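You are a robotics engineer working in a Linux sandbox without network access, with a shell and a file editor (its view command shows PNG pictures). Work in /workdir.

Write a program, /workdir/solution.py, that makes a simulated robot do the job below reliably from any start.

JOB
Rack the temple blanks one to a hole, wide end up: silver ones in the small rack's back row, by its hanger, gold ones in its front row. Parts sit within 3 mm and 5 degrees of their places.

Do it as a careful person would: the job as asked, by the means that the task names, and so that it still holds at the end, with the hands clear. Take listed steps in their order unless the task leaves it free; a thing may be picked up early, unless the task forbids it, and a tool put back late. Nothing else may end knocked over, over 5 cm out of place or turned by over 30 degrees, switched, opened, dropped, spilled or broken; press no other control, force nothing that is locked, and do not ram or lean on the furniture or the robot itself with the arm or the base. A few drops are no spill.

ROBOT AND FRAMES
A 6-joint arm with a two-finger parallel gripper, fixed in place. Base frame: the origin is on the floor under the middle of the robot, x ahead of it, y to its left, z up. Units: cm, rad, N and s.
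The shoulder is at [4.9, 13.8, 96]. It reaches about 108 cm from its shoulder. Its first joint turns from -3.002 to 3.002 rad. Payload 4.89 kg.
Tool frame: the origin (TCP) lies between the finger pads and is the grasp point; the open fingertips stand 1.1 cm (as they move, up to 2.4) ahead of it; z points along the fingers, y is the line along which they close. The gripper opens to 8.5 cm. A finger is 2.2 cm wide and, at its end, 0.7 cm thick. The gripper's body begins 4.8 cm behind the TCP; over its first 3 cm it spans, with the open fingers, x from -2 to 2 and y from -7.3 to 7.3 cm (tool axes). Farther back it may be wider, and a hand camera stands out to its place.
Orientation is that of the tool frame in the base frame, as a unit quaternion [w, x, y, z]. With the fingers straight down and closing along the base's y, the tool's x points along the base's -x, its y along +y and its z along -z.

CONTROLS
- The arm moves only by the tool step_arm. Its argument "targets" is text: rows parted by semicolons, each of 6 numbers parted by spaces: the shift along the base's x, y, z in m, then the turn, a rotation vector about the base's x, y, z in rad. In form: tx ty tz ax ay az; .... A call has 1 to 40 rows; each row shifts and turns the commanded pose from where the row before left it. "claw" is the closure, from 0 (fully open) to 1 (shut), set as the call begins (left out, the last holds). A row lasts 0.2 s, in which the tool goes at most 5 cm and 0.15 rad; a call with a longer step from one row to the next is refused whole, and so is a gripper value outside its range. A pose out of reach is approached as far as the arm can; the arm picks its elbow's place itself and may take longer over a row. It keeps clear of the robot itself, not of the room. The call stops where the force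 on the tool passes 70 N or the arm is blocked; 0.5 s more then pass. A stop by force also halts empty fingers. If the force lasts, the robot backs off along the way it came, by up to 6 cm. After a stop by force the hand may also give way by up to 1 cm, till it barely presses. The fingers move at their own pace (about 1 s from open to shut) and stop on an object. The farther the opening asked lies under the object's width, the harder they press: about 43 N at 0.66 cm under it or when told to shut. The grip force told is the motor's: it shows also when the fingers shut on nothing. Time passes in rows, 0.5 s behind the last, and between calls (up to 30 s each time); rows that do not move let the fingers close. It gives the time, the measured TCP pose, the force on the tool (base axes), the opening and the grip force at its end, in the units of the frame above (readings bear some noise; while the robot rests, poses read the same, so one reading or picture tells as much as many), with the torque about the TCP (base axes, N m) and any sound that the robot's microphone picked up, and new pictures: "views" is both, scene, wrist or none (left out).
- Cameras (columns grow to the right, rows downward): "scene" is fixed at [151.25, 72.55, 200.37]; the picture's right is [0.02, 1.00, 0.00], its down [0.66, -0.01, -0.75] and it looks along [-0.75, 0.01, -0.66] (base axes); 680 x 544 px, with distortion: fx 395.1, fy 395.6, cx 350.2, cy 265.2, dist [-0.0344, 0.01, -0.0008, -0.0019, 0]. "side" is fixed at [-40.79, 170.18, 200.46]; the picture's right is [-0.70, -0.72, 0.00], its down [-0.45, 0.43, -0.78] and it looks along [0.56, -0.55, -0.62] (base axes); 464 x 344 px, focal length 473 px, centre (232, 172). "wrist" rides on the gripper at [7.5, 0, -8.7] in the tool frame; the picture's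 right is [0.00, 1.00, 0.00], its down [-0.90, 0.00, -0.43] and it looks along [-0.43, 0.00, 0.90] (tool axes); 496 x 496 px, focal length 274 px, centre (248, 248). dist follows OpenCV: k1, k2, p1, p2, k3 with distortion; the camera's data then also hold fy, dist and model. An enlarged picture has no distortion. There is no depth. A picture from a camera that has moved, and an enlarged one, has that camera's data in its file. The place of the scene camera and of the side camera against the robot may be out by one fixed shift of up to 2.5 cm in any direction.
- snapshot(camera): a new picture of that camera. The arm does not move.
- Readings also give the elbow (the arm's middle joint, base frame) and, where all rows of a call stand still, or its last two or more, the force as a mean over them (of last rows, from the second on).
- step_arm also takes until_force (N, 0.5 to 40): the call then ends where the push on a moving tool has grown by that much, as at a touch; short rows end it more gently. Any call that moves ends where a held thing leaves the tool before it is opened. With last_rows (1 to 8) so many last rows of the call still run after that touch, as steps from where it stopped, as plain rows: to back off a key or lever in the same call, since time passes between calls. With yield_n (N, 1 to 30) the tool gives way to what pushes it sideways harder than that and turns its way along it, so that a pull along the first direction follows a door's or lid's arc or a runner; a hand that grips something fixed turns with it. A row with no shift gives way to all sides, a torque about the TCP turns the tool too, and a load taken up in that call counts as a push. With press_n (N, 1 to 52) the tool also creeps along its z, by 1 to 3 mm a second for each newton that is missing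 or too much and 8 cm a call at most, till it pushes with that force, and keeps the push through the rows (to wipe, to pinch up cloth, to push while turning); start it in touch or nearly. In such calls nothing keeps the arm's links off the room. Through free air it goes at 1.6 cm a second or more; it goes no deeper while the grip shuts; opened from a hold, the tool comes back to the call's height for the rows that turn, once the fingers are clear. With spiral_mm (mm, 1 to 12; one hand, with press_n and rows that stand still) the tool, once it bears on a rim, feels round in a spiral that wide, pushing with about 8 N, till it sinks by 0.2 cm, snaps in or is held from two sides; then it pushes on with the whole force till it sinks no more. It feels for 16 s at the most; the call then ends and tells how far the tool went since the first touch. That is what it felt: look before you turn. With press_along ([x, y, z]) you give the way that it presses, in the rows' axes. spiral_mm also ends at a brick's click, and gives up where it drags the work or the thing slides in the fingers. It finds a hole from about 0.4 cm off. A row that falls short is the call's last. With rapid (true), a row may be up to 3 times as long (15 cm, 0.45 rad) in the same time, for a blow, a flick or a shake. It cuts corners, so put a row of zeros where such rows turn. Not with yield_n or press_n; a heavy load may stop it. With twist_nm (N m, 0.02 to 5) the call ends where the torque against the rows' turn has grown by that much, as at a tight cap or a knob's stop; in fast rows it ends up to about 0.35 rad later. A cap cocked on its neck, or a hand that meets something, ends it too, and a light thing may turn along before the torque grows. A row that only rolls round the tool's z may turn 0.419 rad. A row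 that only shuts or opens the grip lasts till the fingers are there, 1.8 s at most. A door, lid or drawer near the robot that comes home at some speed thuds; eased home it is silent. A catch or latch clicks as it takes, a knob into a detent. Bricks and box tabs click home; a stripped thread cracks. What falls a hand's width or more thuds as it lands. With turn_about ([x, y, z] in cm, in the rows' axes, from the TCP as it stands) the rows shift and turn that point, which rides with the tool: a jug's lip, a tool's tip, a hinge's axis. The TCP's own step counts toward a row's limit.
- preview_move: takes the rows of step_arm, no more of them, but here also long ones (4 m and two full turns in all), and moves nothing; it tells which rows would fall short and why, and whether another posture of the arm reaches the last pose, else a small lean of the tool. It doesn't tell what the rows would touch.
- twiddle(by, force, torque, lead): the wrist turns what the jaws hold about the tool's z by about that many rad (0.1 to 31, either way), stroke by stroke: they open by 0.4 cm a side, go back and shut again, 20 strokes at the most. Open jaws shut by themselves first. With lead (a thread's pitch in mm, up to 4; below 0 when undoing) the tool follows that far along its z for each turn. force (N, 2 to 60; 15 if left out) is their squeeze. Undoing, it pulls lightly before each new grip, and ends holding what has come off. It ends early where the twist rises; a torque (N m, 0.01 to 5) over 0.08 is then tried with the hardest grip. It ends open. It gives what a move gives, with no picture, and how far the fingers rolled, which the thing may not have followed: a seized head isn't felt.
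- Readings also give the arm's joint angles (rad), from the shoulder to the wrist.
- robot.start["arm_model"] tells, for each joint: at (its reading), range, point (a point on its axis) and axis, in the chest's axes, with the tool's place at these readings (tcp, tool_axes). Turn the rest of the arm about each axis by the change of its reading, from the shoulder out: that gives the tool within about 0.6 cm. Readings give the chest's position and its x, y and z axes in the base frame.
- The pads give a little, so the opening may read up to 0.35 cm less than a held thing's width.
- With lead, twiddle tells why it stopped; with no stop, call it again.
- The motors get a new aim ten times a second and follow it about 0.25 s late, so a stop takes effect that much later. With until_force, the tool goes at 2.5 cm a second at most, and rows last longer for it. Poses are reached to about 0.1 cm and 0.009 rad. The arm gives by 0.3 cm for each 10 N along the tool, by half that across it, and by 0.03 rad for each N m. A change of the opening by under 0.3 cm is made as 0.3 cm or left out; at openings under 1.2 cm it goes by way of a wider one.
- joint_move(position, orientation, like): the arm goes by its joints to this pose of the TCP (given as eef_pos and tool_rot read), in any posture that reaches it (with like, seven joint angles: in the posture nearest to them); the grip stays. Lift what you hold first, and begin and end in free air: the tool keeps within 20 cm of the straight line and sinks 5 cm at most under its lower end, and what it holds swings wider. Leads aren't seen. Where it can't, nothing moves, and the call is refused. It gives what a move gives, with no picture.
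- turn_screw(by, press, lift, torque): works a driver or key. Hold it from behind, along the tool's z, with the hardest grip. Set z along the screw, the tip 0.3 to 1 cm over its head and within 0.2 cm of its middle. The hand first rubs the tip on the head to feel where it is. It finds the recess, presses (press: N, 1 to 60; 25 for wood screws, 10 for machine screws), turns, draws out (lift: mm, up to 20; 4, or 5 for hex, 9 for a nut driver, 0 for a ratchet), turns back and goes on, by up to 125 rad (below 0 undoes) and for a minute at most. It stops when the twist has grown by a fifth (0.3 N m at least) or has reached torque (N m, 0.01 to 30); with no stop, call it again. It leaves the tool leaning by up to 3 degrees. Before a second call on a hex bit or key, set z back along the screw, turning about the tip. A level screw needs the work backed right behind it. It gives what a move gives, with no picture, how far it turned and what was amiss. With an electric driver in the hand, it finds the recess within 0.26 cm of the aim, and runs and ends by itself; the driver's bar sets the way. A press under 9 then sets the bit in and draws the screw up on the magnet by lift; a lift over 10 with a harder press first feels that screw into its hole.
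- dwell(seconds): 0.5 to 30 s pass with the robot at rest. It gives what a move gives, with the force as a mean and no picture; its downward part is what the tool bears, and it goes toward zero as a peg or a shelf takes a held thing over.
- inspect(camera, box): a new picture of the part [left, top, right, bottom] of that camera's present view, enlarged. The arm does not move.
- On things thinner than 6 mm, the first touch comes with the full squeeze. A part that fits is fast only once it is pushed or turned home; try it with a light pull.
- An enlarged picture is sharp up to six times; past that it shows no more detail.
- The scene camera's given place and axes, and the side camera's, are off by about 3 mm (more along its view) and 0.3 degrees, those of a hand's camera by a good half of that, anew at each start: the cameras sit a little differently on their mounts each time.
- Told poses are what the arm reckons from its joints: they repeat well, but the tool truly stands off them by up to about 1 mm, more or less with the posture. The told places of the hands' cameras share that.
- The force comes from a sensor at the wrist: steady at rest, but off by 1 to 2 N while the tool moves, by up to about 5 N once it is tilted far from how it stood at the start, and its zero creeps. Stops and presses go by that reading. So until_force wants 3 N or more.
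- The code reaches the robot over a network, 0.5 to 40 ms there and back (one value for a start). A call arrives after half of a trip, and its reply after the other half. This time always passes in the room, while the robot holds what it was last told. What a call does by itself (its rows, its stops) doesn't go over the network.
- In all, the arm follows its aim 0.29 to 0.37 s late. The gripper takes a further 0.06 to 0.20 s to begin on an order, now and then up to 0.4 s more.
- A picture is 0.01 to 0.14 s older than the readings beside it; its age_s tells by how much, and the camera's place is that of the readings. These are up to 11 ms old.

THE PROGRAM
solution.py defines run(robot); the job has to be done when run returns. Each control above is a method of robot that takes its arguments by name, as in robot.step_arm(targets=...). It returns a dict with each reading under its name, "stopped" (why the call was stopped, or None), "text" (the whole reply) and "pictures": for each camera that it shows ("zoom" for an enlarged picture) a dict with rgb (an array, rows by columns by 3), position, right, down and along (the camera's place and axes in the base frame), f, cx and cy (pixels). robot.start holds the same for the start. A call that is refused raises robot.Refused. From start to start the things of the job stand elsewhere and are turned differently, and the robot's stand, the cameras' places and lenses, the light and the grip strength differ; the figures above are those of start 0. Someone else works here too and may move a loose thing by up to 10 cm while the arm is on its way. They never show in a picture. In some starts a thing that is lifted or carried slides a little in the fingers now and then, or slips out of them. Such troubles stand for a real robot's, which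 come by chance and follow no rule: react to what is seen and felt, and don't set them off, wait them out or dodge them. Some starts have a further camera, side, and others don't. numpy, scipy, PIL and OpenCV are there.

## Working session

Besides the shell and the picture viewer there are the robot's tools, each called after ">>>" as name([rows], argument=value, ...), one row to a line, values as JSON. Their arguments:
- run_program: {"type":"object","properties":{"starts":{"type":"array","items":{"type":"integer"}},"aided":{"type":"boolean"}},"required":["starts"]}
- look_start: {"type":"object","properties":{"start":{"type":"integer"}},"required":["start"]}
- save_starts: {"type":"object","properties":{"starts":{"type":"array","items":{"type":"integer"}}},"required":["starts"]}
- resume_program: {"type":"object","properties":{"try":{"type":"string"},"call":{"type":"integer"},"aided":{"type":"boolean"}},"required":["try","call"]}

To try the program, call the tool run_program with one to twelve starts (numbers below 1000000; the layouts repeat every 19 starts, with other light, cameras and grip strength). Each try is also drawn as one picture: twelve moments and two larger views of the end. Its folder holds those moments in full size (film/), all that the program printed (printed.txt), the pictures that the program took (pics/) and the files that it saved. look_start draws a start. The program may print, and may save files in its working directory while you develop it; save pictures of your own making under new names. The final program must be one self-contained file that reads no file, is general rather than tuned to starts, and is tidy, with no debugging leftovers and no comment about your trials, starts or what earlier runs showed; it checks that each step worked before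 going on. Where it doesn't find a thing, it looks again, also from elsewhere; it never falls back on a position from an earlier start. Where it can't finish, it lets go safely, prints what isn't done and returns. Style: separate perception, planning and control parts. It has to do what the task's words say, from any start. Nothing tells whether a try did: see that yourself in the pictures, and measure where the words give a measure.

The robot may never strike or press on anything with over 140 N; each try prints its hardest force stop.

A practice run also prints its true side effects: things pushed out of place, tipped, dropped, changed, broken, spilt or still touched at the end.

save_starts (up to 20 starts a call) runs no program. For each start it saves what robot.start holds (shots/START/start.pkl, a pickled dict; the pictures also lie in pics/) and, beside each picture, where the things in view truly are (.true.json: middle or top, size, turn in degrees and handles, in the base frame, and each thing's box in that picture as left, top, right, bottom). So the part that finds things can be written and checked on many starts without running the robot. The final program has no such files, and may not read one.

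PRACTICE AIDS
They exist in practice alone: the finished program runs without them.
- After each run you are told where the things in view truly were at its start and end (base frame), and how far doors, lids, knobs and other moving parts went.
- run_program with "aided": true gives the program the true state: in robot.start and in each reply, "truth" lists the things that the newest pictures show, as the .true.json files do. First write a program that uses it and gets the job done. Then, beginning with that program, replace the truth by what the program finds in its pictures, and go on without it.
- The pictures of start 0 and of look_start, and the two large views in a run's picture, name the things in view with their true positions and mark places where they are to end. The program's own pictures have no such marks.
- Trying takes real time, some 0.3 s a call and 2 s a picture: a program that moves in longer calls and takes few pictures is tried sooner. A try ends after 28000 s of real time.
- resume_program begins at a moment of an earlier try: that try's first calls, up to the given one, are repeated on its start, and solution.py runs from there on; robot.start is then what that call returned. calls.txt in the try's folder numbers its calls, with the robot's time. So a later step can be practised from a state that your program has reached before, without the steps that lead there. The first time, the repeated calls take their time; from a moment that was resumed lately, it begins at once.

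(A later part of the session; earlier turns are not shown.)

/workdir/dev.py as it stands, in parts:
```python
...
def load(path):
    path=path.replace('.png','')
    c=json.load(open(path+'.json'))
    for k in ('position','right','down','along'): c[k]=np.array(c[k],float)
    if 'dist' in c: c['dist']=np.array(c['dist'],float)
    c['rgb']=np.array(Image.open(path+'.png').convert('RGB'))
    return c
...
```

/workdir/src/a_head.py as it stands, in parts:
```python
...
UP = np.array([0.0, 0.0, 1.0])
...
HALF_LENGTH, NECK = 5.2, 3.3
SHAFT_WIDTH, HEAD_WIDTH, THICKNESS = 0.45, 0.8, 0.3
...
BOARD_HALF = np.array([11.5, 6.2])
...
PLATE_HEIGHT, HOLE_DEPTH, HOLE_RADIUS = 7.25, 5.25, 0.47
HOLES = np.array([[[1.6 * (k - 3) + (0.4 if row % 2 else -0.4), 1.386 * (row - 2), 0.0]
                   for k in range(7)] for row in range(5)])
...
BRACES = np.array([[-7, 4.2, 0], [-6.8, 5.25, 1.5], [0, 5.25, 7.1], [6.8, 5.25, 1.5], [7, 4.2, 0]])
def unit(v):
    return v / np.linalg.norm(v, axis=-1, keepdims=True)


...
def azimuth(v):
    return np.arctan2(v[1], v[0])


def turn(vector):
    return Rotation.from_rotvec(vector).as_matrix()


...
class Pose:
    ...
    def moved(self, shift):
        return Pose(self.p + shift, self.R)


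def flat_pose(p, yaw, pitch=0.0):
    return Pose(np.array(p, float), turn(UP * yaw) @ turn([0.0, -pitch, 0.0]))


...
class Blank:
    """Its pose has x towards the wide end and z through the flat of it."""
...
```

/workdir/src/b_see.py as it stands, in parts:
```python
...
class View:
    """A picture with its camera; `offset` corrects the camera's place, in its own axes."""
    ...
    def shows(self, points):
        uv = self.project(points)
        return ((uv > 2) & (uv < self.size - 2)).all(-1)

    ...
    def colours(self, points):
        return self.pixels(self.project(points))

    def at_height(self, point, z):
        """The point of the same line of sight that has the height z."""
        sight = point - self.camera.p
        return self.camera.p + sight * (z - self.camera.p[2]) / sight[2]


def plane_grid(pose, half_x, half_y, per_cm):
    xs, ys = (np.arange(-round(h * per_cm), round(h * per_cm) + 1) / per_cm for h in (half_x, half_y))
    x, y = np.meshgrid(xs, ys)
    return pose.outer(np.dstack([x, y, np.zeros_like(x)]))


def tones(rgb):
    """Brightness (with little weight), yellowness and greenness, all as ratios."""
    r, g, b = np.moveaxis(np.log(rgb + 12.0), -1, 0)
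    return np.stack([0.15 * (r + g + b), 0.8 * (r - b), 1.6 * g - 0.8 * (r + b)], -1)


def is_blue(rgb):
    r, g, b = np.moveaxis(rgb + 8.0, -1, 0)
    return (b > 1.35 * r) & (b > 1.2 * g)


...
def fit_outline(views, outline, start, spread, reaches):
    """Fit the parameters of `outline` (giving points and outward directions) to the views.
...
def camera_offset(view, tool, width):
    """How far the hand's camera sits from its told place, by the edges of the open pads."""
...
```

View /workdir/tmp/a.png

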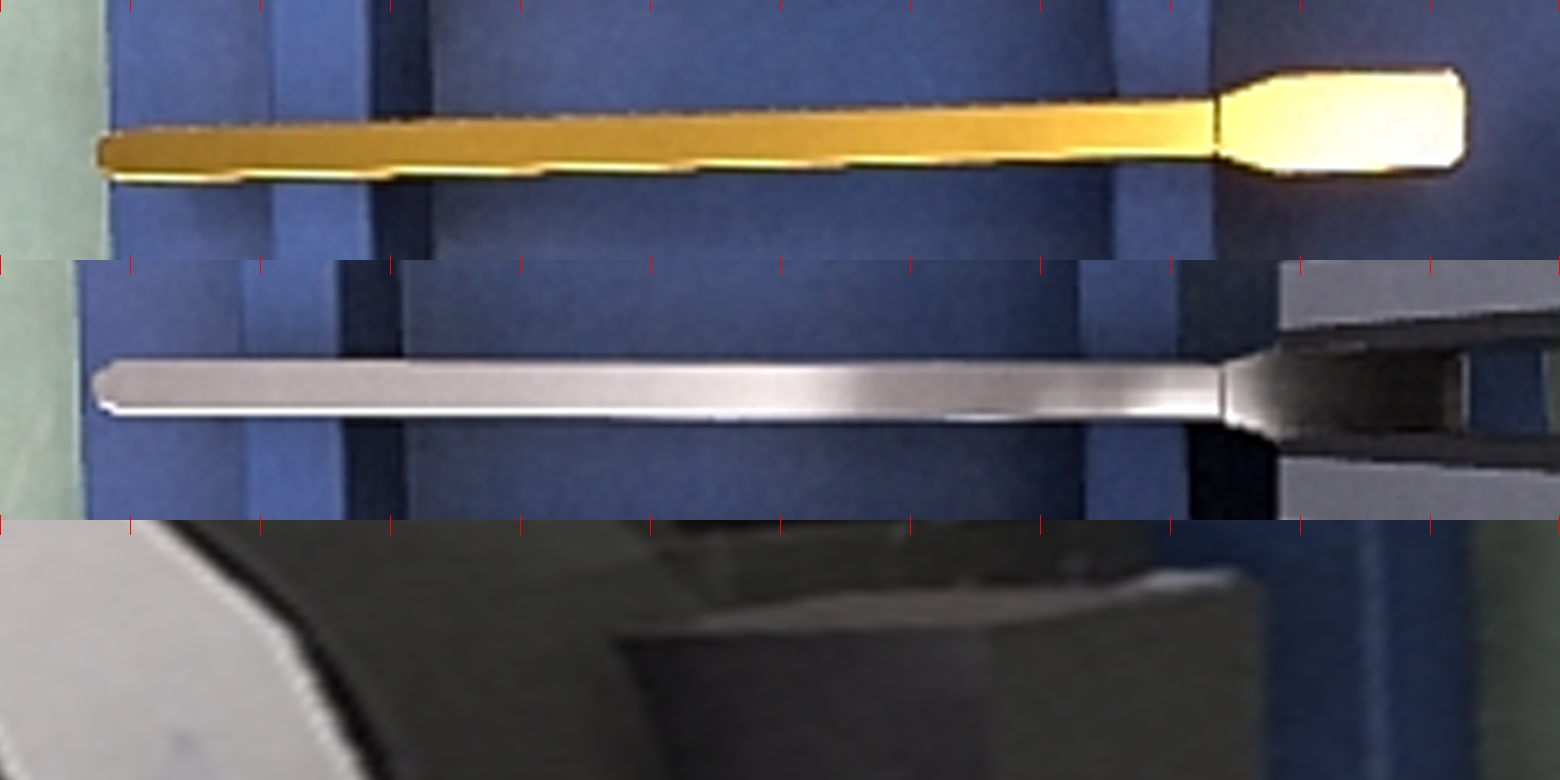

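```bash
cd /workdir/src; cat > c_see.py <<'E'
def clear_of_fingers(view, points):
    """Whether the hand's camera shows the points, and beyond the fingertips."""
    return view.shows(points) & (view.slopes(points)[..., 1] < 0.07)


def spot_boards(view, bench):
    """Rough middles of the blue boards within the arm's reach, from a fixed camera."""
    grid = plane_grid(flat_pose(UP * (bench + 1), 0), 115, 115, 2)
    reach = np.linalg.norm(grid[..., :2], axis=-1)
    blue = is_blue(view.colours(grid)) & view.shows(grid) & (reach > 40) & (reach < 110)
    density = cv2.GaussianBlur(blue.astype(np.float32), (0, 0), 8)
    spots = []
    while len(spots) < 2 and density.max() > 0.25:
        spots.append(grid.reshape(-1, 3)[density.argmax()])
        density[np.linalg.norm(grid - spots[-1], axis=-1) < 22] = 0
    return spots


def find_boards(view, centre, bench):
    """Poses of the boards that the hand's camera shows whole: x along the ribs."""
    grid = plane_grid(flat_pose([*centre[:2], bench + 1], 0), 55, 55, 4)
    seen = view.shows(grid)
    blue = (is_blue(view.colours(grid)) & seen).astype(np.uint8)
    blue = cv2.morphologyEx(blue, cv2.MORPH_OPEN, np.ones((3, 3), np.uint8))
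    blue = cv2.morphologyEx(blue, cv2.MORPH_CLOSE, np.ones((7, 7), np.uint8))
    boards = []
    for contour in cv2.findContours(blue, cv2.RETR_EXTERNAL, cv2.CHAIN_APPROX_SIMPLE)[0]:
        (u, v), (w, h), degrees = cv2.minAreaRect(contour)
        half = np.array([max(w, h), min(w, h)]) / 8
        if (np.abs(half - BOARD_HALF) < 1.3).all() and cv2.contourArea(contour) > 0.7 * w * h:
            middle = grid[0, 0] + [u / 4, v / 4, -1]
            boards.append(flat_pose(middle, np.radians(degrees + (90 if h > w else 0))))
    return boards


def blank_outline():
    """Points on the rim of a blank's upper face, and their outward directions; the ends last."""
    rim = [(s, side * SHAFT_WIDTH * 0.48, 0, side) for s in np.linspace(-4.8, 3, 14) for side in (-1, 1)]
    rim += [(s, side * HEAD_WIDTH * 0.49, 0, side) for s in np.linspace(3.9, 4.95, 4) for side in (-1, 1)]
    rim += [(-HALF_LENGTH, t, -1, 0) for t in np.linspace(-0.06, 0.06, 4)]
    rim += [(HALF_LENGTH, t, 1, 0) for t in np.linspace(-0.2, 0.2, 4)]
    rim = np.array(rim)
    return (np.column_stack([rim[:, :2], np.full(len(rim), 0.4 * THICKNESS)]),
            np.column_stack([rim[:, 2:], np.zeros(len(rim))]))


RIM, RIM_OUTWARD = blank_outline()
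SIDES, TIP_END, HEAD_END = slice(0, -8), slice(-8, -4), slice(-4, None)


def thin_lines(view, area, half_x, half_y, usable):
    """Middles and directions of lines as wide as a shaft, the most distinct first."""
    per_cm = 10
    grid = plane_grid(area, half_x, half_y, per_cm)
    image = tones(view.colours(grid))
    mask = usable(view, grid).astype(np.float32)
    rows, columns = mask.shape
    side = int(np.hypot(rows, columns)) + 1
    best, best_angle = np.zeros_like(mask), np.zeros_like(mask)
    for degrees in range(0, 180, 3):
        matrix = cv2.getRotationMatrix2D((columns / 2, rows / 2), degrees, 1.0)
        matrix[:, 2] += ((side - columns) / 2, (side - rows) / 2)
        turned = cv2.blur(cv2.warpAffine(image, matrix, (side, side), borderMode=cv2.BORDER_REPLICATE), (7, 2))
        agreement = np.einsum("ijk,ijk->ij", turned - np.roll(turned, 6, 0), turned - np.roll(turned, -6, 0))
        ridge = np.sqrt(agreement.clip(0, 0.3 ** 2)) * cv2.warpAffine(mask, matrix, (side, side))
        score = cv2.warpAffine(cv2.blur(ridge, (10 * per_cm, 3)), matrix, (columns, rows),
                               flags=cv2.WARP_INVERSE_MAP | cv2.INTER_LINEAR)
        best_angle[score > best] = np.radians(degrees)
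        best = np.maximum(best, score)
    peaks = np.argwhere((best == maximum_filter(best, 9)) & (best > 0.06))
    peaks = sorted(map(tuple, peaks), key=lambda peak: -best[peak])
    return [Pose(grid[peak], area.R @ turn(UP * best_angle[peak])) for peak in peaks]


def match_blank(view, line):
    """The blank's pose near a line at which its outline has the most contrast."""
    trials = np.array(list(itertools.product(np.arange(-2.4, 2.41, 0.1), (-0.16, -0.08, 0, 0.08, 0.16))))
    shifts = np.column_stack([trials, np.zeros(len(trials))])
    best_score, best_pose = -1.0, line
    for angle in np.radians([-2, -1, 0, 1, 2, 178, 179, 180, 181, 182]):
        pose = Pose(line.p, line.R @ turn(UP * angle))
        inside, outside = (tones(view.colours(pose.outer(shifts[:, None] + RIM + k * RIM_OUTWARD)))
                           for k in (-0.12, 0.12))
        contrast = np.linalg.norm(inside - outside, axis=-1)
        score = np.sqrt(np.minimum(contrast, 0.6)).mean(1)
        if score.max() > best_score:
            best_score, best_pose = score.max(), Pose(pose.outer(shifts[score.argmax()]), pose.R)
    return best_pose


def fit_blank(views, pose, height_spread, pitch_spread=1e-3):
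    """A lying blank's pose fitted to its edges, or None where the edges aren't a blank's."""
    def outline(x):
        guess = flat_pose(x[:3], x[3], x[4])
        return guess.outer(RIM), RIM_OUTWARD @ guess.R.T

    start = [*pose.p, azimuth(pose.R[:, 0]), np.arcsin(pose.R[2, 0])]
    x, on_edge = fit_outline(views, outline, start, np.array([1, 1, height_spread, 0.1, pitch_spread]),
                             (0.2, 0.16, 0.14))
    found = all(on_edge[-1, part].mean() >= least for part, least in ((SIDES, 0.6), (TIP_END, 0.5), (HEAD_END, 0.5)))
    return flat_pose(x[:3], x[3], x[4]) if found else None


def metal_of(view, pose):
    """'gold' or 'silver' by the colour of the shaft; None for any other colour."""
    shaft = np.array([[[s, 0, THICKNESS / 2] for s in np.linspace(-4.6, 3, 30)]])
    rgb = view.colours(pose.outer(shaft))[0]
    _, yellow, green = np.median(tones(rgb), axis=0)
    if yellow > 0.24 and abs(green) < 0.6 * yellow:
        return "gold"
    if abs(yellow) <= 0.24 and abs(green) < 0.1 and np.percentile(rgb, 75) > 70:
        return "silver"
    return None


def find_blanks(view, area, half_x, half_y, usable=clear_of_fingers):
    """The blanks that lie in an area, each taken to be at the area's height."""
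    blanks = []
    for line in thin_lines(view, area, half_x, half_y, usable)[:60]:
        near = [blank.pose.inner(line.p) for blank in blanks]
        if any(abs(s) < 7 and abs(t) < 0.6 for s, t, _ in near) or not metal_of(view, line):
            continue
        pose = fit_blank([view], match_blank(view, line), 0.4)
        colour = pose and metal_of(view, pose)
        if colour and all(np.linalg.norm(pose.p - blank.pose.p) > 0.5 for blank in blanks):
            blanks.append(Blank(pose, colour))
    return blanks


def hole_map(view, plane, half_x, half_y, per_cm):
    """How much each point of a plane looks like the middle of a hole in a dark plate."""
    grid = plane_grid(plane, half_x, half_y, per_cm)
    rgb = view.colours(grid)
    plate = cv2.medianBlur(rgb.astype(np.uint8), 2 * int(1.1 * per_cm) + 1).astype(np.float32)
    ratio = np.log((cv2.GaussianBlur(rgb, (0, 0), 0.7) + 8) / (plate + 8))
    unlike = np.minimum(np.linalg.norm(ratio, axis=2) / 0.35, 1)
    radius = np.hypot(*np.mgrid[-per_cm:per_cm + 1, -per_cm:per_cm + 1]) / per_cm
    inner, middle, outer = (np.clip((HOLE_RADIUS + k - radius) * per_cm + 0.5, 0, 1) for k in (-0.2, 0, 0.2))
    kernel = (middle - inner) / (middle - inner).sum() - (outer - middle) / (outer - middle).sum()
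    return grid, cv2.filter2D(unlike, -1, kernel.astype(np.float32)) * view.shows(grid)


def match_holes(view, guess, reach, yaws, per_cm):
    """The rack's pose, within `reach` of the guess, at which most holes are seen."""
    grid, response = hole_map(view, guess, reach + 7, reach + 7, per_cm)
    response = cv2.blur(np.maximum(response, 0), (3, 3))
    margin, n = 7 * per_cm, len(response) - 14 * per_cm
    places = grid[margin:margin + n, margin:margin + n]
    preference = 1 + 0.03 * (np.linalg.norm(places - guess.p, axis=-1) < 0.6)
    best_score, best_pose = 0.0, guess
    for yaw in yaws:
        corners = np.round(HOLES.reshape(-1, 3) @ turn(UP * yaw).T * per_cm).astype(int) + margin
        score = sum(response[v:v + n, u:u + n] for u, v, _ in corners) * preference
        if score.max() > best_score:
            best_score, best_pose = score.max(), Pose(places.reshape(-1, 3)[score.argmax()], guess.R @ turn(UP * yaw))
    return best_pose


def fit_rack(view, rack):
    """The rack's pose fitted to the holes of its top plate, or None if too few are seen."""
    per_cm, window = 25, 9
    for _ in range(3):
        grid, response = hole_map(view, rack, 7, 5, per_cm)
        holes, seen = [], []
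        for hole in HOLES.reshape(-1, 3):
            u, v = np.round((hole[:2] + (7, 5)) * per_cm).astype(int) - window
            patch = response[v:v + 2 * window + 1, u:u + 2 * window + 1]
            j, k = np.unravel_index(patch.argmax(), patch.shape)
            if 0 < j < 2 * window and 0 < k < 2 * window and patch[j, k] > 0.25:
                fraction = [0.5 * (c - a) / (2 * b - a - c + 1e-9)
                            for a, b, c in (patch[j, k - 1:k + 2], patch[j - 1:j + 2, k])]
                holes.append(hole)
                seen.append(grid[v + j, u + k] + rack.R[:, :2] @ fraction / per_cm)
        if len(holes) < 12:
            return None
        slopes, distance = view.slopes(np.array(seen)), np.linalg.norm(rack.p - view.camera.p)

        def errors(x):
            return (view.slopes(flat_pose(x[:3], x[3]).outer(holes)) - slopes).ravel() * distance / 0.02

        result = least_squares(errors, [*rack.p, azimuth(rack.R[:, 0])], loss="cauchy")
        rack = flat_pose(result.x[:3], result.x[3])
    return rack if (np.hypot(*result.fun.reshape(-1, 2).T) < 3).sum() >= 12 else None


def hanger_contrast(view, rack):
    """How much darker than their sides the braces and the rod are, for this pose of the rack."""
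    contrast = []
    for start, end in (BRACES[1:3], BRACES[2:4], (BRACES[2], BRACES[2] + 8 * UP)):
        points = rack.outer(np.linspace(start, end, 12))
        aside = 0.8 * unit(np.cross(points[-1] - points[0], points - view.camera.p))
        left, middle, right = np.log(view.colours(np.array([points - aside, points, points + aside])) + 8).mean(-1)
        contrast.append(np.clip(np.minimum(left, right) - middle, 0, 0.5) * view.shows(points))
    return np.mean(contrast)


def find_rack(view, centre, bench, reach):
    """The rack, turned any way, within `reach` of a point; its hanger tells back from front."""
    guess = flat_pose([*centre[:2], bench + PLATE_HEIGHT], 0)
    rough = match_holes(view, guess, reach, np.radians(np.arange(0, 360, 3)), 8)
    other = match_holes(view, Pose(rough.p, rough.R @ turn(UP * np.pi)), 2, [0.0], 8)
    rough = max((rough, other), key=lambda rack: hanger_contrast(view, rack))
    return fit_rack(view, rough) if hanger_contrast(view, rough) > 0.15 else None


def refind_rack(view, rack):
    """The rack at or near the place where it last stood."""
    return fit_rack(view, match_holes(view, rack, 12, np.radians([0, -2, 2, -4, 4]), 10))


E
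cd ..; cat > t_see.py <<'E'
import sys,glob,pickle,json,time,ast,re
exec(open('src/a_head.py').read()+open('src/b_see.py').read()+open('src/c_see.py').read())
from dev import load
np.set_printoptions(precision=3,suppress=True,linewidth=200)
def tool_of(c):
    C=np.stack([c['right'],c['down'],c['along']],1); R=C@np.array([[0,1,0],[-0.9029,0,-0.4298],[-0.4298,0,0.9029]])
    return Pose(c['position']-R@[7.5,0,-8.85],R)
def truth(s):
    T={}
    for cam in ('scene','side','wrist'):
        t=json.load(open(f'shots/{s}/pics/000_{cam}.true.json'))
        t=t if isinstance(t,list) else t.get('things',t)
        for x in t:
            if 'centre' in x: T[(x['name'],tuple(x['centre']))]=x
    return list(T.values())
def cmp(bl,T):
    E=[]
    for b in bl:
        t=min((x for x in T if 'temple blank' in x['name']),key=lambda x:np.linalg.norm(x['centre']-b.pose.p))
        dy=(np.degrees(azimuth(b.pose.R[:,0]))-t['yaw']-90+180)%360-180
        E.append([*(b.pose.R.T@(b.pose.p-t['centre'])),dy,b.colour in t['name']])
    return np.array(E)
if __name__=='__main__':
  for s in range(19):
    st=pickle.load(open(f'shots/{s}/start.pkl','rb')); T=truth(s)
    B=np.array([x['centre'] for x in T if 'temple blank' in x['name']])
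    print(s,len(B),B.mean(0),[np.round(spot_boards(View(st['pictures'][k]),76)).tolist() for k in ('scene','side')])
  for s in (1,2,9,13,15,17):
    T=truth(s); W=sorted(glob.glob(f'runs/006_start{s}/pics/*wrist.png'))[1:]; Zs=sorted(glob.glob(f'runs/006_start{s}/pics/*zoom.png'))[-2:]
    c=load(W[0]); off=camera_offset(View(c),tool_of(c),8.52); v=View(c,off)
    cen=v.at_height(v.camera.p+v.camera.R[:,2],77)
    t=time.time(); rack=find_rack(v,cen,76,30); t1=time.time()-t
    print(s,'off',off,'rack',rack and (rack.p,np.degrees(azimuth(rack.R[:,0])),rack.p+0.7*rack.R[:,1]),[x['centre'] for x in T if 'small' in x['name']],round(t1,1))
    bs=find_boards(v,cen,76); print([(b.p,np.degrees(azimuth(b.R[:,0]))) for b in bs])
    for b in bs:
        for nm,p in [('over',W[0])]+[('near',w) for w in W[1:]]+[('zoom',w) for w in Zs]:
            vv=View(load(p),off)
            if not vv.shows(b.p): continue
            t=time.time(); bl=find_blanks(vv,b.moved(UP*2.1),13,8,lambda v,p:v.shows(p)); E=cmp(bl,T)
            print('  ',nm,len(bl),*((E.mean(0),E.std(0)) if len(E) else ()),round(time.time()-t,1))
E
python t_see.py
```

```text
0 14 [73.929 43.971 78.1  ] [[[58.0, 62.0, 77.0], [89.0, 26.0, 77.0]], []]
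1 14 [60.693 60.664 78.1  ] [[[-76.0, -45.0, 77.0], [46.0, 74.0, 77.0]], [[38.0, 78.0, 77.0], [80.0, 44.0, 77.0]]]
2 14 [65.1   36.114 78.1  ] [[[82.0, 20.0, 77.0], [52.0, 50.0, 77.0]], [[50.0, 52.0, 77.0], [81.0, 20.0, 77.0]]]
3 14 [55.329 54.35  78.1  ] [[[40.0, 67.0, 77.0], [74.0, 38.0, 77.0]], [[34.0, 74.0, 77.0], [68.0, 44.0, 77.0]]]
4 11 [67.436 48.327 78.1  ] [[[78.0, 34.0, 77.0], [49.0, 70.0, 77.0]], [[42.0, 82.0, 77.0]]]
5 14 [68.15  49.521 78.1  ] [[[53.0, 68.0, 77.0], [84.0, 34.0, 77.0]], []]
6 14 [51.164 43.707 78.1  ] [[[68.0, 26.0, 77.0], [38.0, 58.0, 77.0]], [[36.0, 60.0, 77.0]]]
7 14 [55.221 44.707 78.1  ] [[[-22.0, -52.0, 77.0], [69.0, 25.0, 77.0]], [[-40.0, -24.0, 77.0], [70.0, 24.0, 77.0]]]
8 14 [71.779 48.121 78.1  ] [[[50.0, 67.0, 77.0], [81.0, 36.0, 77.0]], [[87.0, 30.0, 77.0], [57.0, 64.0, 77.0]]]
9 14 [59.393 42.35  78.1  ] [[[38.0, 64.0, 77.0], [82.0, 28.0, 77.0]], [[80.0, 27.0, 77.0], [36.0, 64.0, 77.0]]]
10 14 [64.55  41.986 78.1  ] [[[47.0, 55.0, 77.0], [84.0, 28.0, 77.0]], [[44.0, 60.0, 77.0], [84.0, 28.0, 77.0]]]
11 11 [73.491 48.118 78.1  ] [[[84.0, 36.0, 77.0], [54.0, 68.0, 77.0]], []]
12 14 [57.964 47.236 78.1  ] [[[44.0, 62.0, 77.0], [76.0, 30.0, 77.0]], [[75.0, 30.0, 77.0], [45.0, 62.0, 77.0]]]
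13 14 [62.879 39.971 78.1  ] [[[80.0, 22.0, 77.0], [42.0, 57.0, 77.0]], [[80.0, 26.0, 77.0], [49.0, 54.0, 77.0]]]
14 14 [62.371 41.05  78.1  ] [[[80.0, 24.0, 77.0], [48.0, 56.0, 77.0]], [[46.0, 58.0, 77.0], [78.0, 28.0, 77.0]]]
15 14 [57.614 41.264 78.1  ] [[[76.0, 24.0, 77.0], [42.0, 55.0, 77.0]], [[34.0, 60.0, 77.0]]]
16 14 [58.057 42.5   78.1  ] [[[44.0, 57.0, 77.0], [74.0, 26.0, 77.0]], [[74.0, 24.0, 77.0], [43.0, 56.0, 77.0]]]
17 14 [64.057 56.129 78.1  ] [[[86.0, 40.0, 77.0], [50.0, 68.0, 77.0]], [[48.0, 71.0, 77.0], [82.0, 41.0, 77.0]]]
18 14 [57.729 43.    78.1  ] [[[28.0, -81.0, 77.0], [35.0, 60.0, 77.0]], [[77.0, 25.0, 77.0], [43.0, 56.0, 77.0]]]
1 off [ 0.128 -0.067  0.413] rack (array([63.739, 60.866, 82.995]), np.float64(-45.246153867729575), array([64.236, 61.359, 82.995])) [] 0.4
[(array([42.728, 75.658, 76.   ]), np.float64(154.53665161132812)), (array([78.384, 45.293, 76.   ]), np.float64(129.80556869506836))]
   over 7 [  0.06   -0.089   0.116 -25.738   1.   ] [ 0.113  0.106  0.112 62.771  0.   ] 0.4
   near 6 [ 0.068  0.03   0.031 -0.372  1.   ] [0.063 0.041 0.067 0.247 0.   ] 0.4
   zoom 5 [ 0.089  0.024  0.021 -0.383  1.   ] [0.055 0.039 0.051 0.272 0.   ] 0.4
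   over 7 [-0.083  0.062  0.117 -0.364  1.   ] [0.144 0.081 0.236 0.189 0.   ] 0.5
   near 6 [ 0.027  0.036  0.01  -0.106  1.   ] [0.053 0.052 0.037 0.178 0.   ] 0.4
   zoom 6 [ 0.043  0.033 -0.01  -0.179  1.   ] [0.058 0.049 0.044 0.173 0.   ] 0.4
2 off [-0.165  0.109 -0.096] rack (array([70.707, 39.607, 82.888]), np.float64(-45.16758352997922), array([71.203, 40.101, 82.888])) [] 0.4
[(array([48.551, 53.054, 76.   ]), np.float64(131.30860900878906)), (array([81.011, 18.813, 76.   ]), np.float64(121.32869529724123))]
   over 6 [ -0.063  -0.01    0.27  -29.436   1.   ] [ 0.147  0.244  0.23  66.628  0.   ] 0.4
   near 5 [-0.125  0.022 -0.004 -0.032  1.   ] [0.086 0.029 0.063 0.307 0.   ] 0.5
   zoom 3 [-0.133  0.016 -0.036 -0.17   1.   ] [0.024 0.009 0.004 0.18  0.   ] 0.5
   over 6 [-0.191  0.058  0.015 -0.272  1.   ] [0.097 0.097 0.206 0.314 0.   ] 0.5
   near 3 [-0.093  0.052 -0.023  0.046  1.   ] [0.004 0.026 0.011 0.328 0.   ] 0.5
   zoom 4 [-0.085  0.037 -0.043 -0.141  1.   ] [0.008 0.029 0.021 0.343 0.   ] 0.3
9 off [0.099 0.017 0.212] rack (array([63.638, 46.673, 82.871]), np.float64(-44.96582392742863), array([64.132, 47.169, 82.871])) [[64.2, 47.2, 91.2]] 0.4
[(array([41.534, 57.108, 76.   ]), np.float64(109.59228134155273)), (array([77.145, 27.245, 76.   ]), np.float64(147.09475708007815))]
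   over 3 [-0.395  0.012  0.105  0.247  1.   ] [0.522 0.168 0.12  0.195 0.   ] 0.7
   near 2 [-0.029 -0.074 -0.03   0.113  1.   ] [0.003 0.005 0.028 0.072 0.   ] 0.5
   zoom 2 [-0.02  -0.072 -0.039  0.067  1.   ] [0.004 0.006 0.027 0.092 0.   ] 0.2
   over 7 [-0.202  0.211  0.163  0.053  1.   ] [0.088 0.135 0.274 0.203 0.   ] 0.5
   near 5 [-0.04   0.015  0.013  0.151  1.   ] [0.028 0.031 0.04  0.157 0.   ] 0.9
   zoom 4 [-0.038  0.009 -0.015  0.176  1.   ] [0.024 0.021 0.012 0.131 0.   ] 0.6
13 off [-0.063  0.186  0.399] rack (array([67.143, 43.132, 82.917]), np.float64(-45.02210099275744), array([67.638, 43.627, 82.917])) [[67.7, 43.7, 91.2]] 0.4
[(array([45.276, 54.992, 76.   ]), np.float64(148.86102676391602)), (array([79.796, 24.322, 76.   ]), np.float64(125.27242279052736))]
   over 5 [-0.143 -0.003  0.124  0.072  1.   ] [0.173 0.081 0.253 0.289 0.   ] 0.5
   near 4 [-0.016  0.052  0.029 -0.114  1.   ] [0.031 0.046 0.045 0.239 0.   ] 0.4
   zoom 4 [ 0.012  0.037 -0.006 -0.091  1.   ] [0.017 0.038 0.011 0.252 0.   ] 1.1
   over 4 [ -0.384   0.225   0.55  -89.611   1.   ] [ 0.543  0.201  0.876 89.444  0.   ] 0.7
   near 5 [-0.005  0.055  0.005  0.115  1.   ] [0.059 0.039 0.06  0.339 0.   ] 0.4
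   zoom 5 [-0.011  0.04  -0.002 -0.015  1.   ] [0.043 0.035 0.03  0.306 0.   ] 0.5
15 off [-0.142 -0.204 -0.006] rack (array([63.72 , 46.96 , 82.558]), np.float64(-45.16775258646351), array([64.216, 47.454, 82.558])) [[64.2, 47.2, 91.2]] 0.4
[(array([39.571, 57.284, 76.   ]), np.float64(141.6048355102539)), (array([75.036, 25.037, 76.   ]), np.float64(149.03623962402347))]
   over 0 0.9
   near 4 [-0.03   0.057  0.095 -0.17   1.   ] [0.076 0.083 0.059 0.326 0.   ] 0.4
   zoom 4 [ 0.018  0.055  0.05  -0.201  1.   ] [0.034 0.059 0.047 0.295 0.   ] 0.5
   over 1 [-0.368  0.828  0.609  0.665  1.   ] [0. 0. 0. 0. 0.] 0.6
   near 6 [ 0.011  0.099  0.106 -0.134  1.   ] [0.043 0.062 0.094 0.214 0.   ] 0.5
   zoom 7 [ 0.05   0.08   0.048 -0.014  1.   ] [0.043 0.049 0.096 0.227 0.   ] 0.5
17 off [-0.049  0.088 -0.202] rack (array([70.53 , 60.815, 83.006]), np.float64(-44.76646643626513), array([71.023, 61.312, 83.006])) [] 0.4
[(array([46.618, 71.294, 76.   ]), np.float64(113.55226516723634)), (array([81.075, 40.782, 76.   ]), np.float64(141.84276962280273))]
   over 2 [  0.194  -0.069  -0.224 178.284   1.   ] [0.037 0.04  0.074 0.609 0.   ] 0.6
   near 4 [-0.103  0.025  0.209  0.654  1.   ] [0.062 0.065 0.191 0.345 0.   ] 0.3
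   zoom 5 [-0.05   0.059  0.046  0.46   1.   ] [0.039 0.022 0.023 0.219 0.   ] 0.3
   over 5 [-0.245  0.359  0.34  -0.185  1.   ] [0.089 0.205 0.263 0.325 0.   ] 0.8
   near 5 [-0.032  0.103  0.056  0.075  1.   ] [0.047 0.035 0.048 0.336 0.   ] 0.4
   zoom 5 [-0.002  0.092  0.028  0.125  1.   ] [0.032 0.023 0.029 0.319 0.   ] 0.4
```

```bash
cd /workdir; cat > t2.py <<'E'
from t_see import *
import t_see
for s in (1,2,9,13,15,17):
    T=truth(s); W=sorted(glob.glob(f'runs/006_start{s}/pics/*wrist.png'))[1:]
    c=load(W[0]); off=camera_offset(View(c),tool_of(c),8.52); v=View(c,off)
    cen=v.at_height(v.camera.p+v.camera.R[:,2],77)
    bs=find_boards(v,cen,76)
    for b in bs:
        for p in W[1:]:
            vv=View(load(p),off)
            if not vv.shows(b.p): continue
            area=b.moved(UP*2.1); bl=find_blanks(vv,area,13,8,lambda v,p:v.shows(p))
            L=thin_lines(vv,area,13,8,lambda v,p:v.shows(p))
            for t in T:
                if 'temple blank' in t['name'] and np.linalg.norm(t['centre']-b.p)<12 and min(np.linalg.norm(x.pose.p-t['centre']) for x in bl)>0.5:
                    P=flat_pose(t['centre'],np.radians(t['yaw']+90))
                    near=[(i,np.round(P.inner(l.p)[:2],1).tolist(),round(np.degrees(azimuth(P.R.T@l.R[:,0])))) for i,l in enumerate(L) if abs(P.inner(l.p)[1])<0.5]
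                    rgb=vv.colours(P.outer(np.array([[[s_,0,.15] for s_ in np.linspace(-4.6,3,30)]])))[0]
                    m=match_blank(vv,L[near[0][0]]) if near else None
                    print(s,t['name'][:4],len(L),near[:3],np.median(tones(rgb),0),metal_of(vv,P),m and P.inner(m.p),m and fit_blank([vv],m,0.4) is not None,fit_blank([vv],P,0.4) is not None)
E
python t2.py
```

```text
1 silv 66 [(28, [-0.1, 0.0], 179)] [2.374 0.119 0.003] silver [0.107 0.043 0.   ] False False
1 gold 61 [(27, [-0.1, -0.1], -179)] [2.319 0.793 0.458] gold [ 0.109 -0.066  0.   ] True True
2 gold 96 [(30, [-0.5, -0.1], -179)] [2.203 0.697 0.351] gold [-0.183 -0.07   0.   ] False False
2 gold 96 [(1, [0.2, 0.0], 179), (2, [0.2, 0.1], 179), (5, [0.1, 0.0], 179)] [2.275 0.766 0.465] None [-0.102  0.084  0.   ] True True
2 gold 91 [(27, [0.2, -0.0], -179)] [2.325 0.808 0.497] None [-0.13   0.075  0.   ] True True
2 silv 91 [(26, [-0.3, 0.1], 179), (65, [-4.8, -0.4], 89)] [ 2.405 -0.003 -0.013] silver [-0.085  0.091  0.   ] False False
2 silv 91 [(28, [-0.4, 0.0], 178)] [ 2.405 -0.018 -0.019] silver [-0.155  0.083  0.   ] False False
2 gold 91 [(3, [0.0, -0.0], 178), (7, [-0.1, -0.0], 178), (11, [-0.2, -0.0], 178)] [2.414 0.441 0.259] gold [-0.189  0.12   0.   ] True True
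9 gold 130 [(7, [0.1, 0.0], -179), (12, [0.0, 0.0], -179), (22, [-0.2, -0.1], -179)] [2.251 0.802 0.486] None [-0.07 -0.07  0.  ] True True
9 gold 130 [(0, [0.3, -0.1], -178), (3, [0.2, -0.1], -178), (6, [0.1, -0.1], -178)] [2.262 0.843 0.526] None [ 0.006 -0.065  0.   ] True True
9 gold 130 [(1, [0.3, -0.0], 180), (2, [0.3, 0.1], 180), (4, [0.2, -0.0], 180)] [2.222 0.908 0.558] None [-0.203  0.031  0.   ] True True
9 silv 130 [(31, [-0.2, -0.1], -178)] [2.38  0.03  0.017] silver [-0.08   0.024  0.   ] False False
9 silv 130 [(30, [-0.1, -0.1], -179)] [ 2.361  0.014 -0.   ] silver [-0.127  0.059  0.   ] False False
9 gold 64 [(26, [-0.4, 0.0], -179)] [2.448 0.352 0.351] None [-0.06   0.032  0.   ] True True
9 gold 64 [(1, [0.4, -0.2], -180), (2, [0.4, -0.1], -180), (3, [0.3, -0.2], -180)] [2.233 0.81  0.439] gold [-0.134 -0.061  0.   ] True True
13 gold 58 [(8, [0.0, -0.0], -178)] [2.342 0.735 0.427] gold [0.016 0.049 0.   ] True True
13 silv 58 [(29, [-0.7, -0.1], 179), (30, [-1.9, -0.0], 179)] [ 2.304  0.09  -0.009] silver [-0.169  0.101  0.   ] False False
13 silv 58 [(26, [-0.3, -0.1], 178)] [ 2.243  0.117 -0.018] silver [-0.13   0.057  0.   ] False False
13 gold 67 [(8, [-0.1, -0.0], -179)] [2.296 0.804 0.473] gold [0.045 0.06  0.   ] True True
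13 silv 67 [(24, [-0.3, -0.0], 179)] [ 2.227  0.116 -0.011] silver [-0.064  0.045  0.   ] False False
15 silv 47 [(11, [-0.5, 0.1], 179)] [ 2.347  0.061 -0.009] silver [ 0.049 -0.018  0.   ] False True
15 gold 47 [(7, [-0.4, 0.1], -178)] [2.289 0.708 0.381] gold [-0.08   0.058  0.   ] True True
15 gold 47 [(4, [-0.2, 0.0], 180), (5, [-0.3, 0.0], 180)] [2.4   0.438 0.364] None [0.038 0.036 0.   ] True True
15 silv 53 [(20, [-0.1, -0.1], 179)] [ 2.317  0.029 -0.039] silver [-0.033  0.091  0.   ] False True
17 silv 92 [(68, [-0.3, 0.0], 180), (69, [-2.2, 0.0], 180), (70, [-4.1, 0.0], 180)] [ 2.492  0.015 -0.005] silver [-0.089  0.011  0.   ] False False
17 gold 92 [(15, [0.2, 0.1], -178), (16, [0.1, 0.1], -178), (17, [-0.0, 0.1], -178)] [2.4   0.504 0.375] None [-0.141  0.054  0.   ] True True
17 gold 92 [(0, [0.3, 0.2], 180), (2, [0.2, 0.1], 180), (3, [0.2, 0.2], 180)] [2.443 0.379 0.378] None [-0.028  0.103  0.   ] True True
17 gold 59 [(23, [-0.2, 0.0], 178)] [2.343 0.815 0.52 ] None [-0.107  0.083  0.   ] True True
17 gold 59 [(1, [0.3, -0.0], 180), (2, [0.3, 0.1], 180), (4, [0.2, -0.0], 180)] [2.372 0.682 0.527] None [-0.015  0.063  0.   ] True True
```

```bash
cd /workdir; cat > t3.py <<'E'
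from t_see import *
from PIL import Image
rows=[]
for s in (1,2,9,13,15,17):
    T=truth(s); W=sorted(glob.glob(f'runs/006_start{s}/pics/*wrist.png'))[1:]
    c=load(W[0]); off=camera_offset(View(c),tool_of(c),8.52)
    for p in W[1:]:
        vv=View(load(p),off)
        for t in T:
            if 'temple blank' not in t['name']: continue
            P=flat_pose(t['centre'],np.radians(t['yaw']+90))
            if not vv.shows(P.outer(RIM)).all() or fit_blank([vv],P,0.4) is not None: continue
            def outline(x):
                g=flat_pose(x[:3],x[3],x[4]); return g.outer(RIM),RIM_OUTWARD@g.R.T
            x,on=fit_outline([vv],outline,[*P.p,azimuth(P.R[:,0]),0],np.array([1,1,.4,.1,1e-3]),(.2,.16,.14))
            print(s,t['name'][:4],''.join('x' if k else '.' for k in on[0]))
            G=flat_pose(x[:3],x[3]); im=vv.colours(plane_grid(G.moved(UP*.12),6,.8,70)).astype(np.uint8)
            for q,k in zip(RIM,on[0]): cv2.circle(im,(int((q[0]+6)*70),int((q[1]+.8)*70)),2,(0,255,0) if k else (255,0,0),-1)
            rows.append(im)
rows+=[rows[0]*0]*(len(rows)%2)
Image.fromarray(np.vstack([np.hstack(rows[i:i+2]) for i in range(0,len(rows),2)])).save('tmp/a.png')
E
python t3.py
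```

```text
1 silv xxxxxxxxxxxxxxxxxxxxxxxxxxxxxxxxxxxxxxxxx...
2 gold xxxxxxxxxxxxxxxxxxxxxxxxxxxxxx.....xxxxx....
2 silv xxxxxxxxxxxxxxxxxxxxxxxxxxxxxxxxxxxx...xxxxx
2 silv xxxxxxxxxxxxxxxxxxxxxxxxxxxxxxxxxx.xxxxx....
2 silv xxxxxxxxxxxxxxxxxxxxxxxxxx.xxxxxxx..xxxx....
9 silv xxxxxxxxxxxxxxxxxxxxxxxxxxxxxxxxxx.xxxxx....
9 silv xxxxxxxxxxxxxxxxxxxxxxxxxxxxxxxxxxxxxxxx....
13 silv xxxxxxxxxxxxxxxxxxxxxxxxxx..x.......xxxx....
13 silv xxxxxxxxxxxxxxxxxxxxxxxxxxxxxxxx.x..xxxxx...
13 silv xxxxxxxxxxxxxxxxxxxxxxxxxxxxxxxxxxxxxxxxx...
17 silv xxx.xxxxxx.x.x.xxxxx............x.x.xxxx.xx.
```

View /workdir/tmp/a.png

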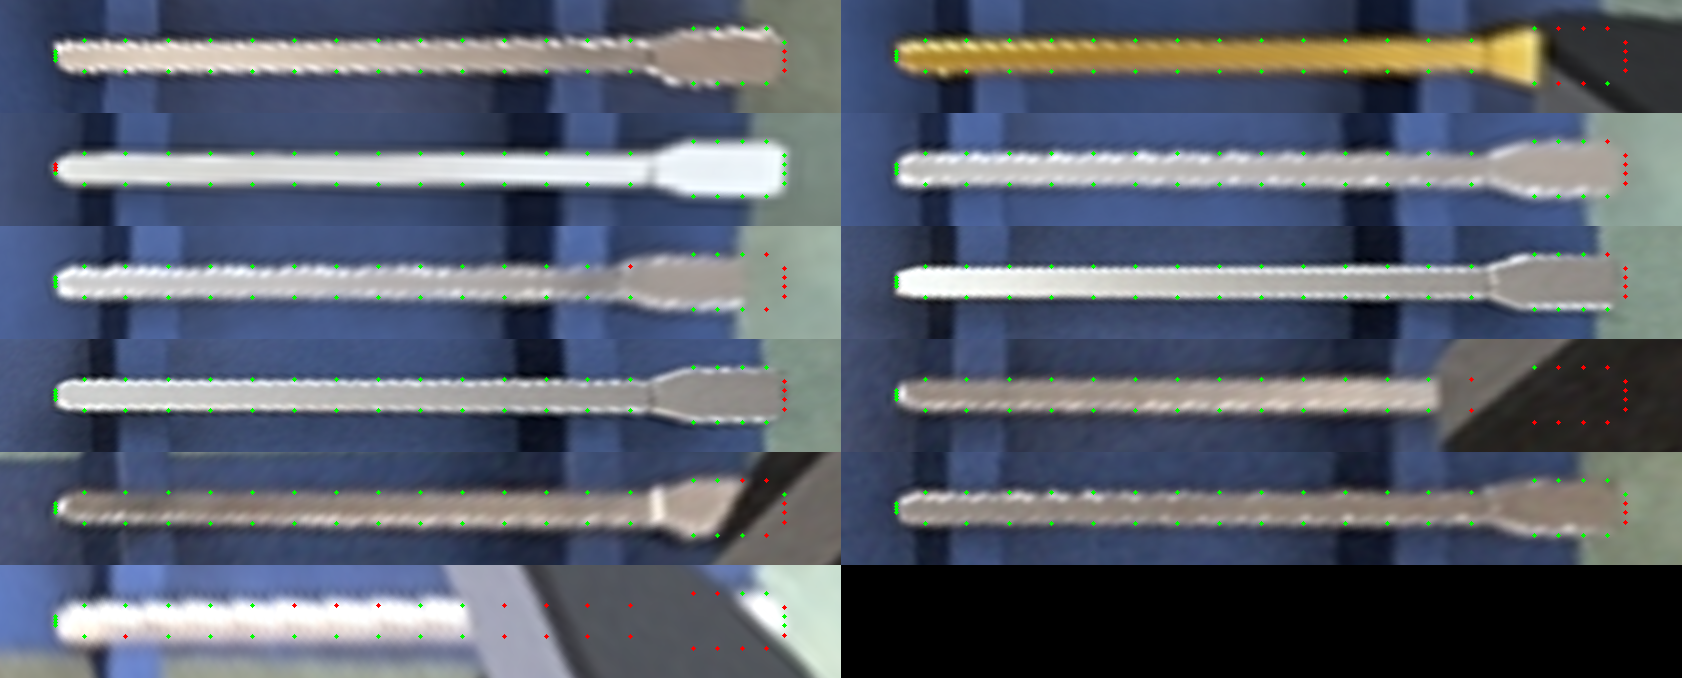

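```bash
cd /workdir; grep -h -i "force\b.*grown\|touch\|stopped" runs/00[345]*/printed.txt | cut -c1-260 | head; grep -v "^\[" runs/005_start7/printed.txt | cut -c1-200 | sed -n 28,75p
```

```text
dict_keys(['stopped', 'text', 'time', 'eef_pos', 'tool_rot', 'contact_force', 'wrist_torque', 'width', 'gripper_force', 'joint angles', 'elbow', 'chest position', 'chest axes', 'truth', 'pictures', 'arm_model'])
touch 9.1 at [50.   40.07 78.39] err [ 0.007 -0.023  0.89 ] [-0.018 -0.256  0.028] F [0.3, 0.2, 0.4] w 2.05 0.1 stopped in row 18: the force on the tool changed by as much as was asked; the commanded pose now lies on the row's line, as far along as the tool go
stopped in row 18: the force on the tool changed by as much as was asked; the commanded pose now lies on the row's line, as far along as the tool got
touch 15.3 at [49.94 40.13 78.39] err [-0.053  0.037  0.89 ] [-0.256  0.018  0.028] F [0.6, 0.4, 0.5] w 0.89 0.1 stopped in row 18: the force on the tool changed by as much as was asked; the commanded pose now lies on the row's line, as far along as the tool g
stopped in row 18: the force on the tool changed by as much as was asked; the commanded pose now lies on the row's line, as far along as the tool got
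in2 40.4 at [58.3  53.59 88.78] err [ 0.049 -0.052  1.987] [-0.027  0.123  0.084] F [0.8, 1.0, 2.6] w 0.76 39.1 stopped in row 18: the force on the tool changed by as much as was asked; the commanded pose now lies on the row's line, as far along as the tool go
in2 127.5 at [58.5  53.68 88.7 ] err [ 0.035 -0.033  1.942] [-0.039 -0.263  0.083] F [1.1, 0.6, 2.4] w 0.76 38.4 stopped in row 7: the force on the tool changed by as much as was asked; the commanded pose now lies on the row's line, as far along as the tool go
x 53.2 at [58.62 53.85 92.49] err [-0.022 -0.04  -0.068] [ 0.201 -0.268 -0.062] F [0.3, 0.4, 1.5] w 0.76 38.5 None [0.548, 0.726, 0.0, 1.906, 3.763, 1.358, -0.101]
PROBE 81.8 +f 0.25 [ 0.268 -0.023 81.741] [ 0.54 -0.06] [-0.12, 0.21, 0.09] 0.76
x 54.7 at [58.75 53.99 92.6 ] err [0.037 0.029 0.042] [ 0.23  -0.085 -0.019] F [0.2, 0.3, 1.9] w 0.76 38.9 None [0.548, 0.724, 0.0, 1.901, 3.752, 1.356, -0.099]
PROBE 81.8 +f 0.35 [ 0.439  0.013 81.848] [-0.01  0.41] [-0.12, 0.26, 0.1] 0.76
x 56.2 at [58.74 53.99 92.6 ] err [-0.044 -0.041  0.042] [-0.488  0.065 -0.128] F [0.3, 0.3, 1.3] w 0.76 38.1 None [0.55, 0.719, 0.0, 1.901, 3.737, 1.361, -0.106]
PROBE 81.8 +f 0.45 [ 0.317 -0.058 81.832] [0.5  0.16] [-0.1, 0.22, 0.09] 0.76
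x 57.6 at [58.86 54.11 92.5 ] err [ 0.006  0.008 -0.058] [0.386 0.227 0.495] F [-0.4, 0.6, 2.0] w 0.76 39.1 None [0.545, 0.728, 0.0, 1.895, 3.747, 1.342, -0.101]
PROBE 81.8 +f 0.55 [ 0.58   0.096 81.745] [0.06 0.57] [-0.06, 0.31, 0.13] 0.76
x 59.1 at [58.52 53.72 92.54] err [ 0.055  0.007 -0.018] [ 0.047 -0.056  0.037] F [1.0, 1.4, 1.1] w 0.76 39.2 None [0.546, 0.719, 0.0, 1.911, 3.756, 1.354, -0.103]
PROBE 81.8 -f 0 [ 0.057 -0.034 81.784] [1.73 0.43] [-0.05, 0.19, 0.06] 0.76
x 60.6 at [58.4  53.64 92.55] err [ 0.041  0.033 -0.008] [ 0.306 -0.015  0.098] F [0.8, 2.5, 1.9] w 0.76 38.4 None [0.545, 0.719, 0.0, 1.916, 3.763, 1.351, -0.099]
PROBE 81.8 -f 0.15 [-0.055  0.036 81.798] [2.12 1.1 ] [0.06, 0.19, 0.08] 0.76
x 62.0 at [58.26 53.55 92.59] err [-0.029  0.014  0.032] [-0.131 -0.063 -0.349] F [1.2, 2.5, 2.2] w 0.76 38.8 None [0.55, 0.714, 0.0, 1.922, 3.759, 1.365, -0.099]
PROBE 81.8 -f 0.25 [-0.27  -0.005 81.831] [2.6  1.03] [0.02, 0.21, 0.08] 0.76
x 63.5 at [58.23 53.46 92.56] err [ 0.012 -0.006  0.002] [-0.286  0.082  0.023] F [0.6, 2.2, 1.7] w 0.76 39.2 None [0.546, 0.712, 0.0, 1.923, 3.756, 1.356, -0.106]
PROBE 81.8 -f 0.35 [-0.394 -0.039 81.795] [2.73 1.16] [-0.02, 0.21, 0.05] 0.76
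x 65.0 at [58.15 53.41 92.56] err [0.003 0.015 0.002] [ 0.136 -0.019  0.094] F [0.8, 3.1, 1.6] w 0.76 38.9 None [0.543, 0.714, 0.0, 1.927, 3.766, 1.349, -0.103]
PROBE 81.8 -f 0.45 [-0.417  0.027 81.805] [2.84 1.11] [0.08, 0.19, 0.06] 0.76
x 66.4 at [58.07 53.34 92.56] err [-0.006  0.016  0.002] [-0.019 -0.15   0.017] F [1.3, 2.5, 1.4] w 0.76 38.6 None [0.545, 0.712, 0.0, 1.93, 3.77, 1.353, -0.105]
PROBE 81.8 -f 0.55 [-0.526 -0.006 81.804] [2.86 0.88] [0.02, 0.1, 0.02] 0.76
x 67.9 at [58.48 53.66 92.58] err [ 0.015 -0.053  0.022] [-0.226 -0.064  0.036] F [0.6, 0.0, 1.6] w 0.76 38.6 None [0.546, 0.717, 0.0, 1.915, 3.752, 1.356, -0.106]
PROBE 81.8 +l 0 [-0.049 -0.085 81.819] [ 0.71 -0.18] [-0.13, 0.18, 0.08] 0.76
x 69.3 at [58.32 53.79 92.59] err [-0.039 -0.029  0.032] [-0.226 -0.064  0.036] F [0.4, 0.4, 1.6] w 0.76 39.2 None [0.55, 0.717, 0.0, 1.915, 3.752, 1.36, -0.105]
PROBE 81.8 +l 0.15 [-0.07   0.12  81.829] [ 0.41 -0.07] [-0.16, 0.15, 0.02] 0.76
x 70.8 at [58.27 53.87 92.49] err [-0.019 -0.02  -0.068] [0.185 0.277 0.072] F [0.9, 0.8, 1.5] w 0.76 39.0 None [0.55, 0.719, 0.0, 1.913, 3.756, 1.356, -0.096]
PROBE 81.8 +l 0.25 [-0.039  0.312 81.731] [ 1.05 -0.2 ] [-0.16, 0.16, 0.05] 0.76
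x 72.3 at [58.22 53.95 92.61] err [ 0.002 -0.011  0.052] [-0.033 -0.299 -0.359] F [0.8, 0.1, 1.1] w 0.76 38.6 None [0.557, 0.721, 0.0, 1.913, 3.761, 1.372, -0.098]
PROBE 81.8 +l 0.35 [ 0.029  0.288 81.857] [ 0.49 -0.64] [-0.07, 0.13, 0.09] 0.76
x 73.7 at [58.18 53.98 92.61] err [ 0.033 -0.051  0.052] [ 0.197 -0.165  0.107] F [1.6, -1.1, 1.4] w 0.76 38.7 None [0.555, 0.719, 0.0, 1.913, 3.759, 1.36, -0.099]
PROBE 81.8 +l 0.45 [ 0.035  0.397 81.859] [ 0.62 -2.02] [-0.27, 0.06, 0.02] 0.76
x 75.2 at [58.07 54.18 92.52] err [-0.006  0.078 -0.038] [-0.347  0.228  0.009] F [2.1, -2.0, 1.9] w 0.76 38.2 None [0.56, 0.717, 0.0, 1.911, 3.744, 1.368, -0.099]
PROBE 81.8 +l 0.55 [-0.026  0.594 81.752] [ 0.04 -2.89] [-0.28, 0.1, 0.1] 0.76
x 76.7 at [58.48 53.74 92.5 ] err [ 0.015  0.027 -0.058] [0.444 0.318 0.133] F [0.1, 1.2, 2.1] w 0.76 39.2 None [0.545, 0.721, 0.0, 1.913, 3.758, 1.349, -0.096]
PROBE 81.8 -l 0 [ 0.046  0.113 81.745] [0.86 0.5 ] [-0.21, 0.27, 0.0] 0.76
x 78.1 at [58.55 53.6  92.61] err [-0.021 -0.007  0.052] [-0.282 -0.088  0.125] F [-1.3, 1.4, 1.5] w 0.76 38.1 None [0.545, 0.716, 0.0, 1.915, 3.752, 1.353, -0.11]
PROBE 81.8 -l 0.15 [-0.046 -0.186 81.849] [0.3  1.87] [-0.05, 0.31, 0.04] 0.76
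x 79.6 at [58.6  53.54 92.53] err [-0.042  0.004 -0.028] [ 0.048  0.011 -0.235] F [-1.0, 2.4, 2.8] w 0.76 38.5 None [0.545, 0.719, 0.0, 1.915, 3.756, 1.356, -0.099]
PROBE 81.8 -l 0.25 [-0.022 -0.216 81.773] [0.95 2.14] [-0.03, 0.34, 0.04] 0.76
x 81.1 at [58.77 53.5  92.58] err [0.057 0.034 0.022] [-0.131 -0.063 -0.349] F [0.3, 1.5, 2.0] w 0.76 38.8 None [0.543, 0.717, 0.0, 1.911, 3.752, 1.358, -0.103]
PROBE 81.8 -l 0.35 [ 0.056 -0.401 81.821] [0.93 1.36] [-0.11, 0.29, 0.07] 0.76
x 82.5 at [58.78 53.39 92.55] err [-0.004 -0.005 -0.008] [ 0.362 -0.059  0.282] F [-0.8, 1.8, 1.8] w 0.76 38.6 None [0.536, 0.723, 0.0, 1.915, 3.763, 1.339, -0.105]
PROBE 81.8 -l 0.45 [ 0.05  -0.403 81.8  ] [0.44 1.84] [-0.03, 0.36, 0.12] 0.76
x 84.0 at [58.86 53.35 92.57] err [0.006 0.026 0.012] [ 0.066 -0.01   0.244] F [0.2, 2.5, 1.7] w 0.76 39.0 None [0.534, 0.717, 0.0, 1.913, 3.752, 1.339, -0.11]
PROBE 81.8 -l 0.55 [ 0.032 -0.522 81.813] [1.89 1.63] [0.08, 0.19, 0.08] 0.76
 85.2 at [58.47 53.66 92.53] err [ 0.005 -0.053 -0.028] [-0.457 -0.265 -0.158] F [1.1, 0.4, 1.6] w 0.76 38.8 None [0.55, 0.719, 0.0, 1.915, 3.756, 1.365, -0.108]
in1 89.1 at [58.44 53.66 89.02] err [-0.025 -0.053 -0.038] [ 0.011  0.1   -0.212] F [1.0, 0.3, 2.0] w 0.76 38.3 None [0.548, 0.796, 0.0, 1.906, 3.826, 1.358, -0.101]
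x 90.6 at [58.48 53.69 89.11] err [ 0.015 -0.023  0.052] [-0.108  0.089  0.409] F [0.9, 0.0, 1.9] w 0.76 39.4 None [0.545, 0.794, 0.0, 1.904, 3.821, 1.347, -0.106]
PROBE 78.3 +f 0 [-0.032 -0.019 78.348] [ 0.62 -0.49] [-0.15, 0.21, 0.1] 0.76
```

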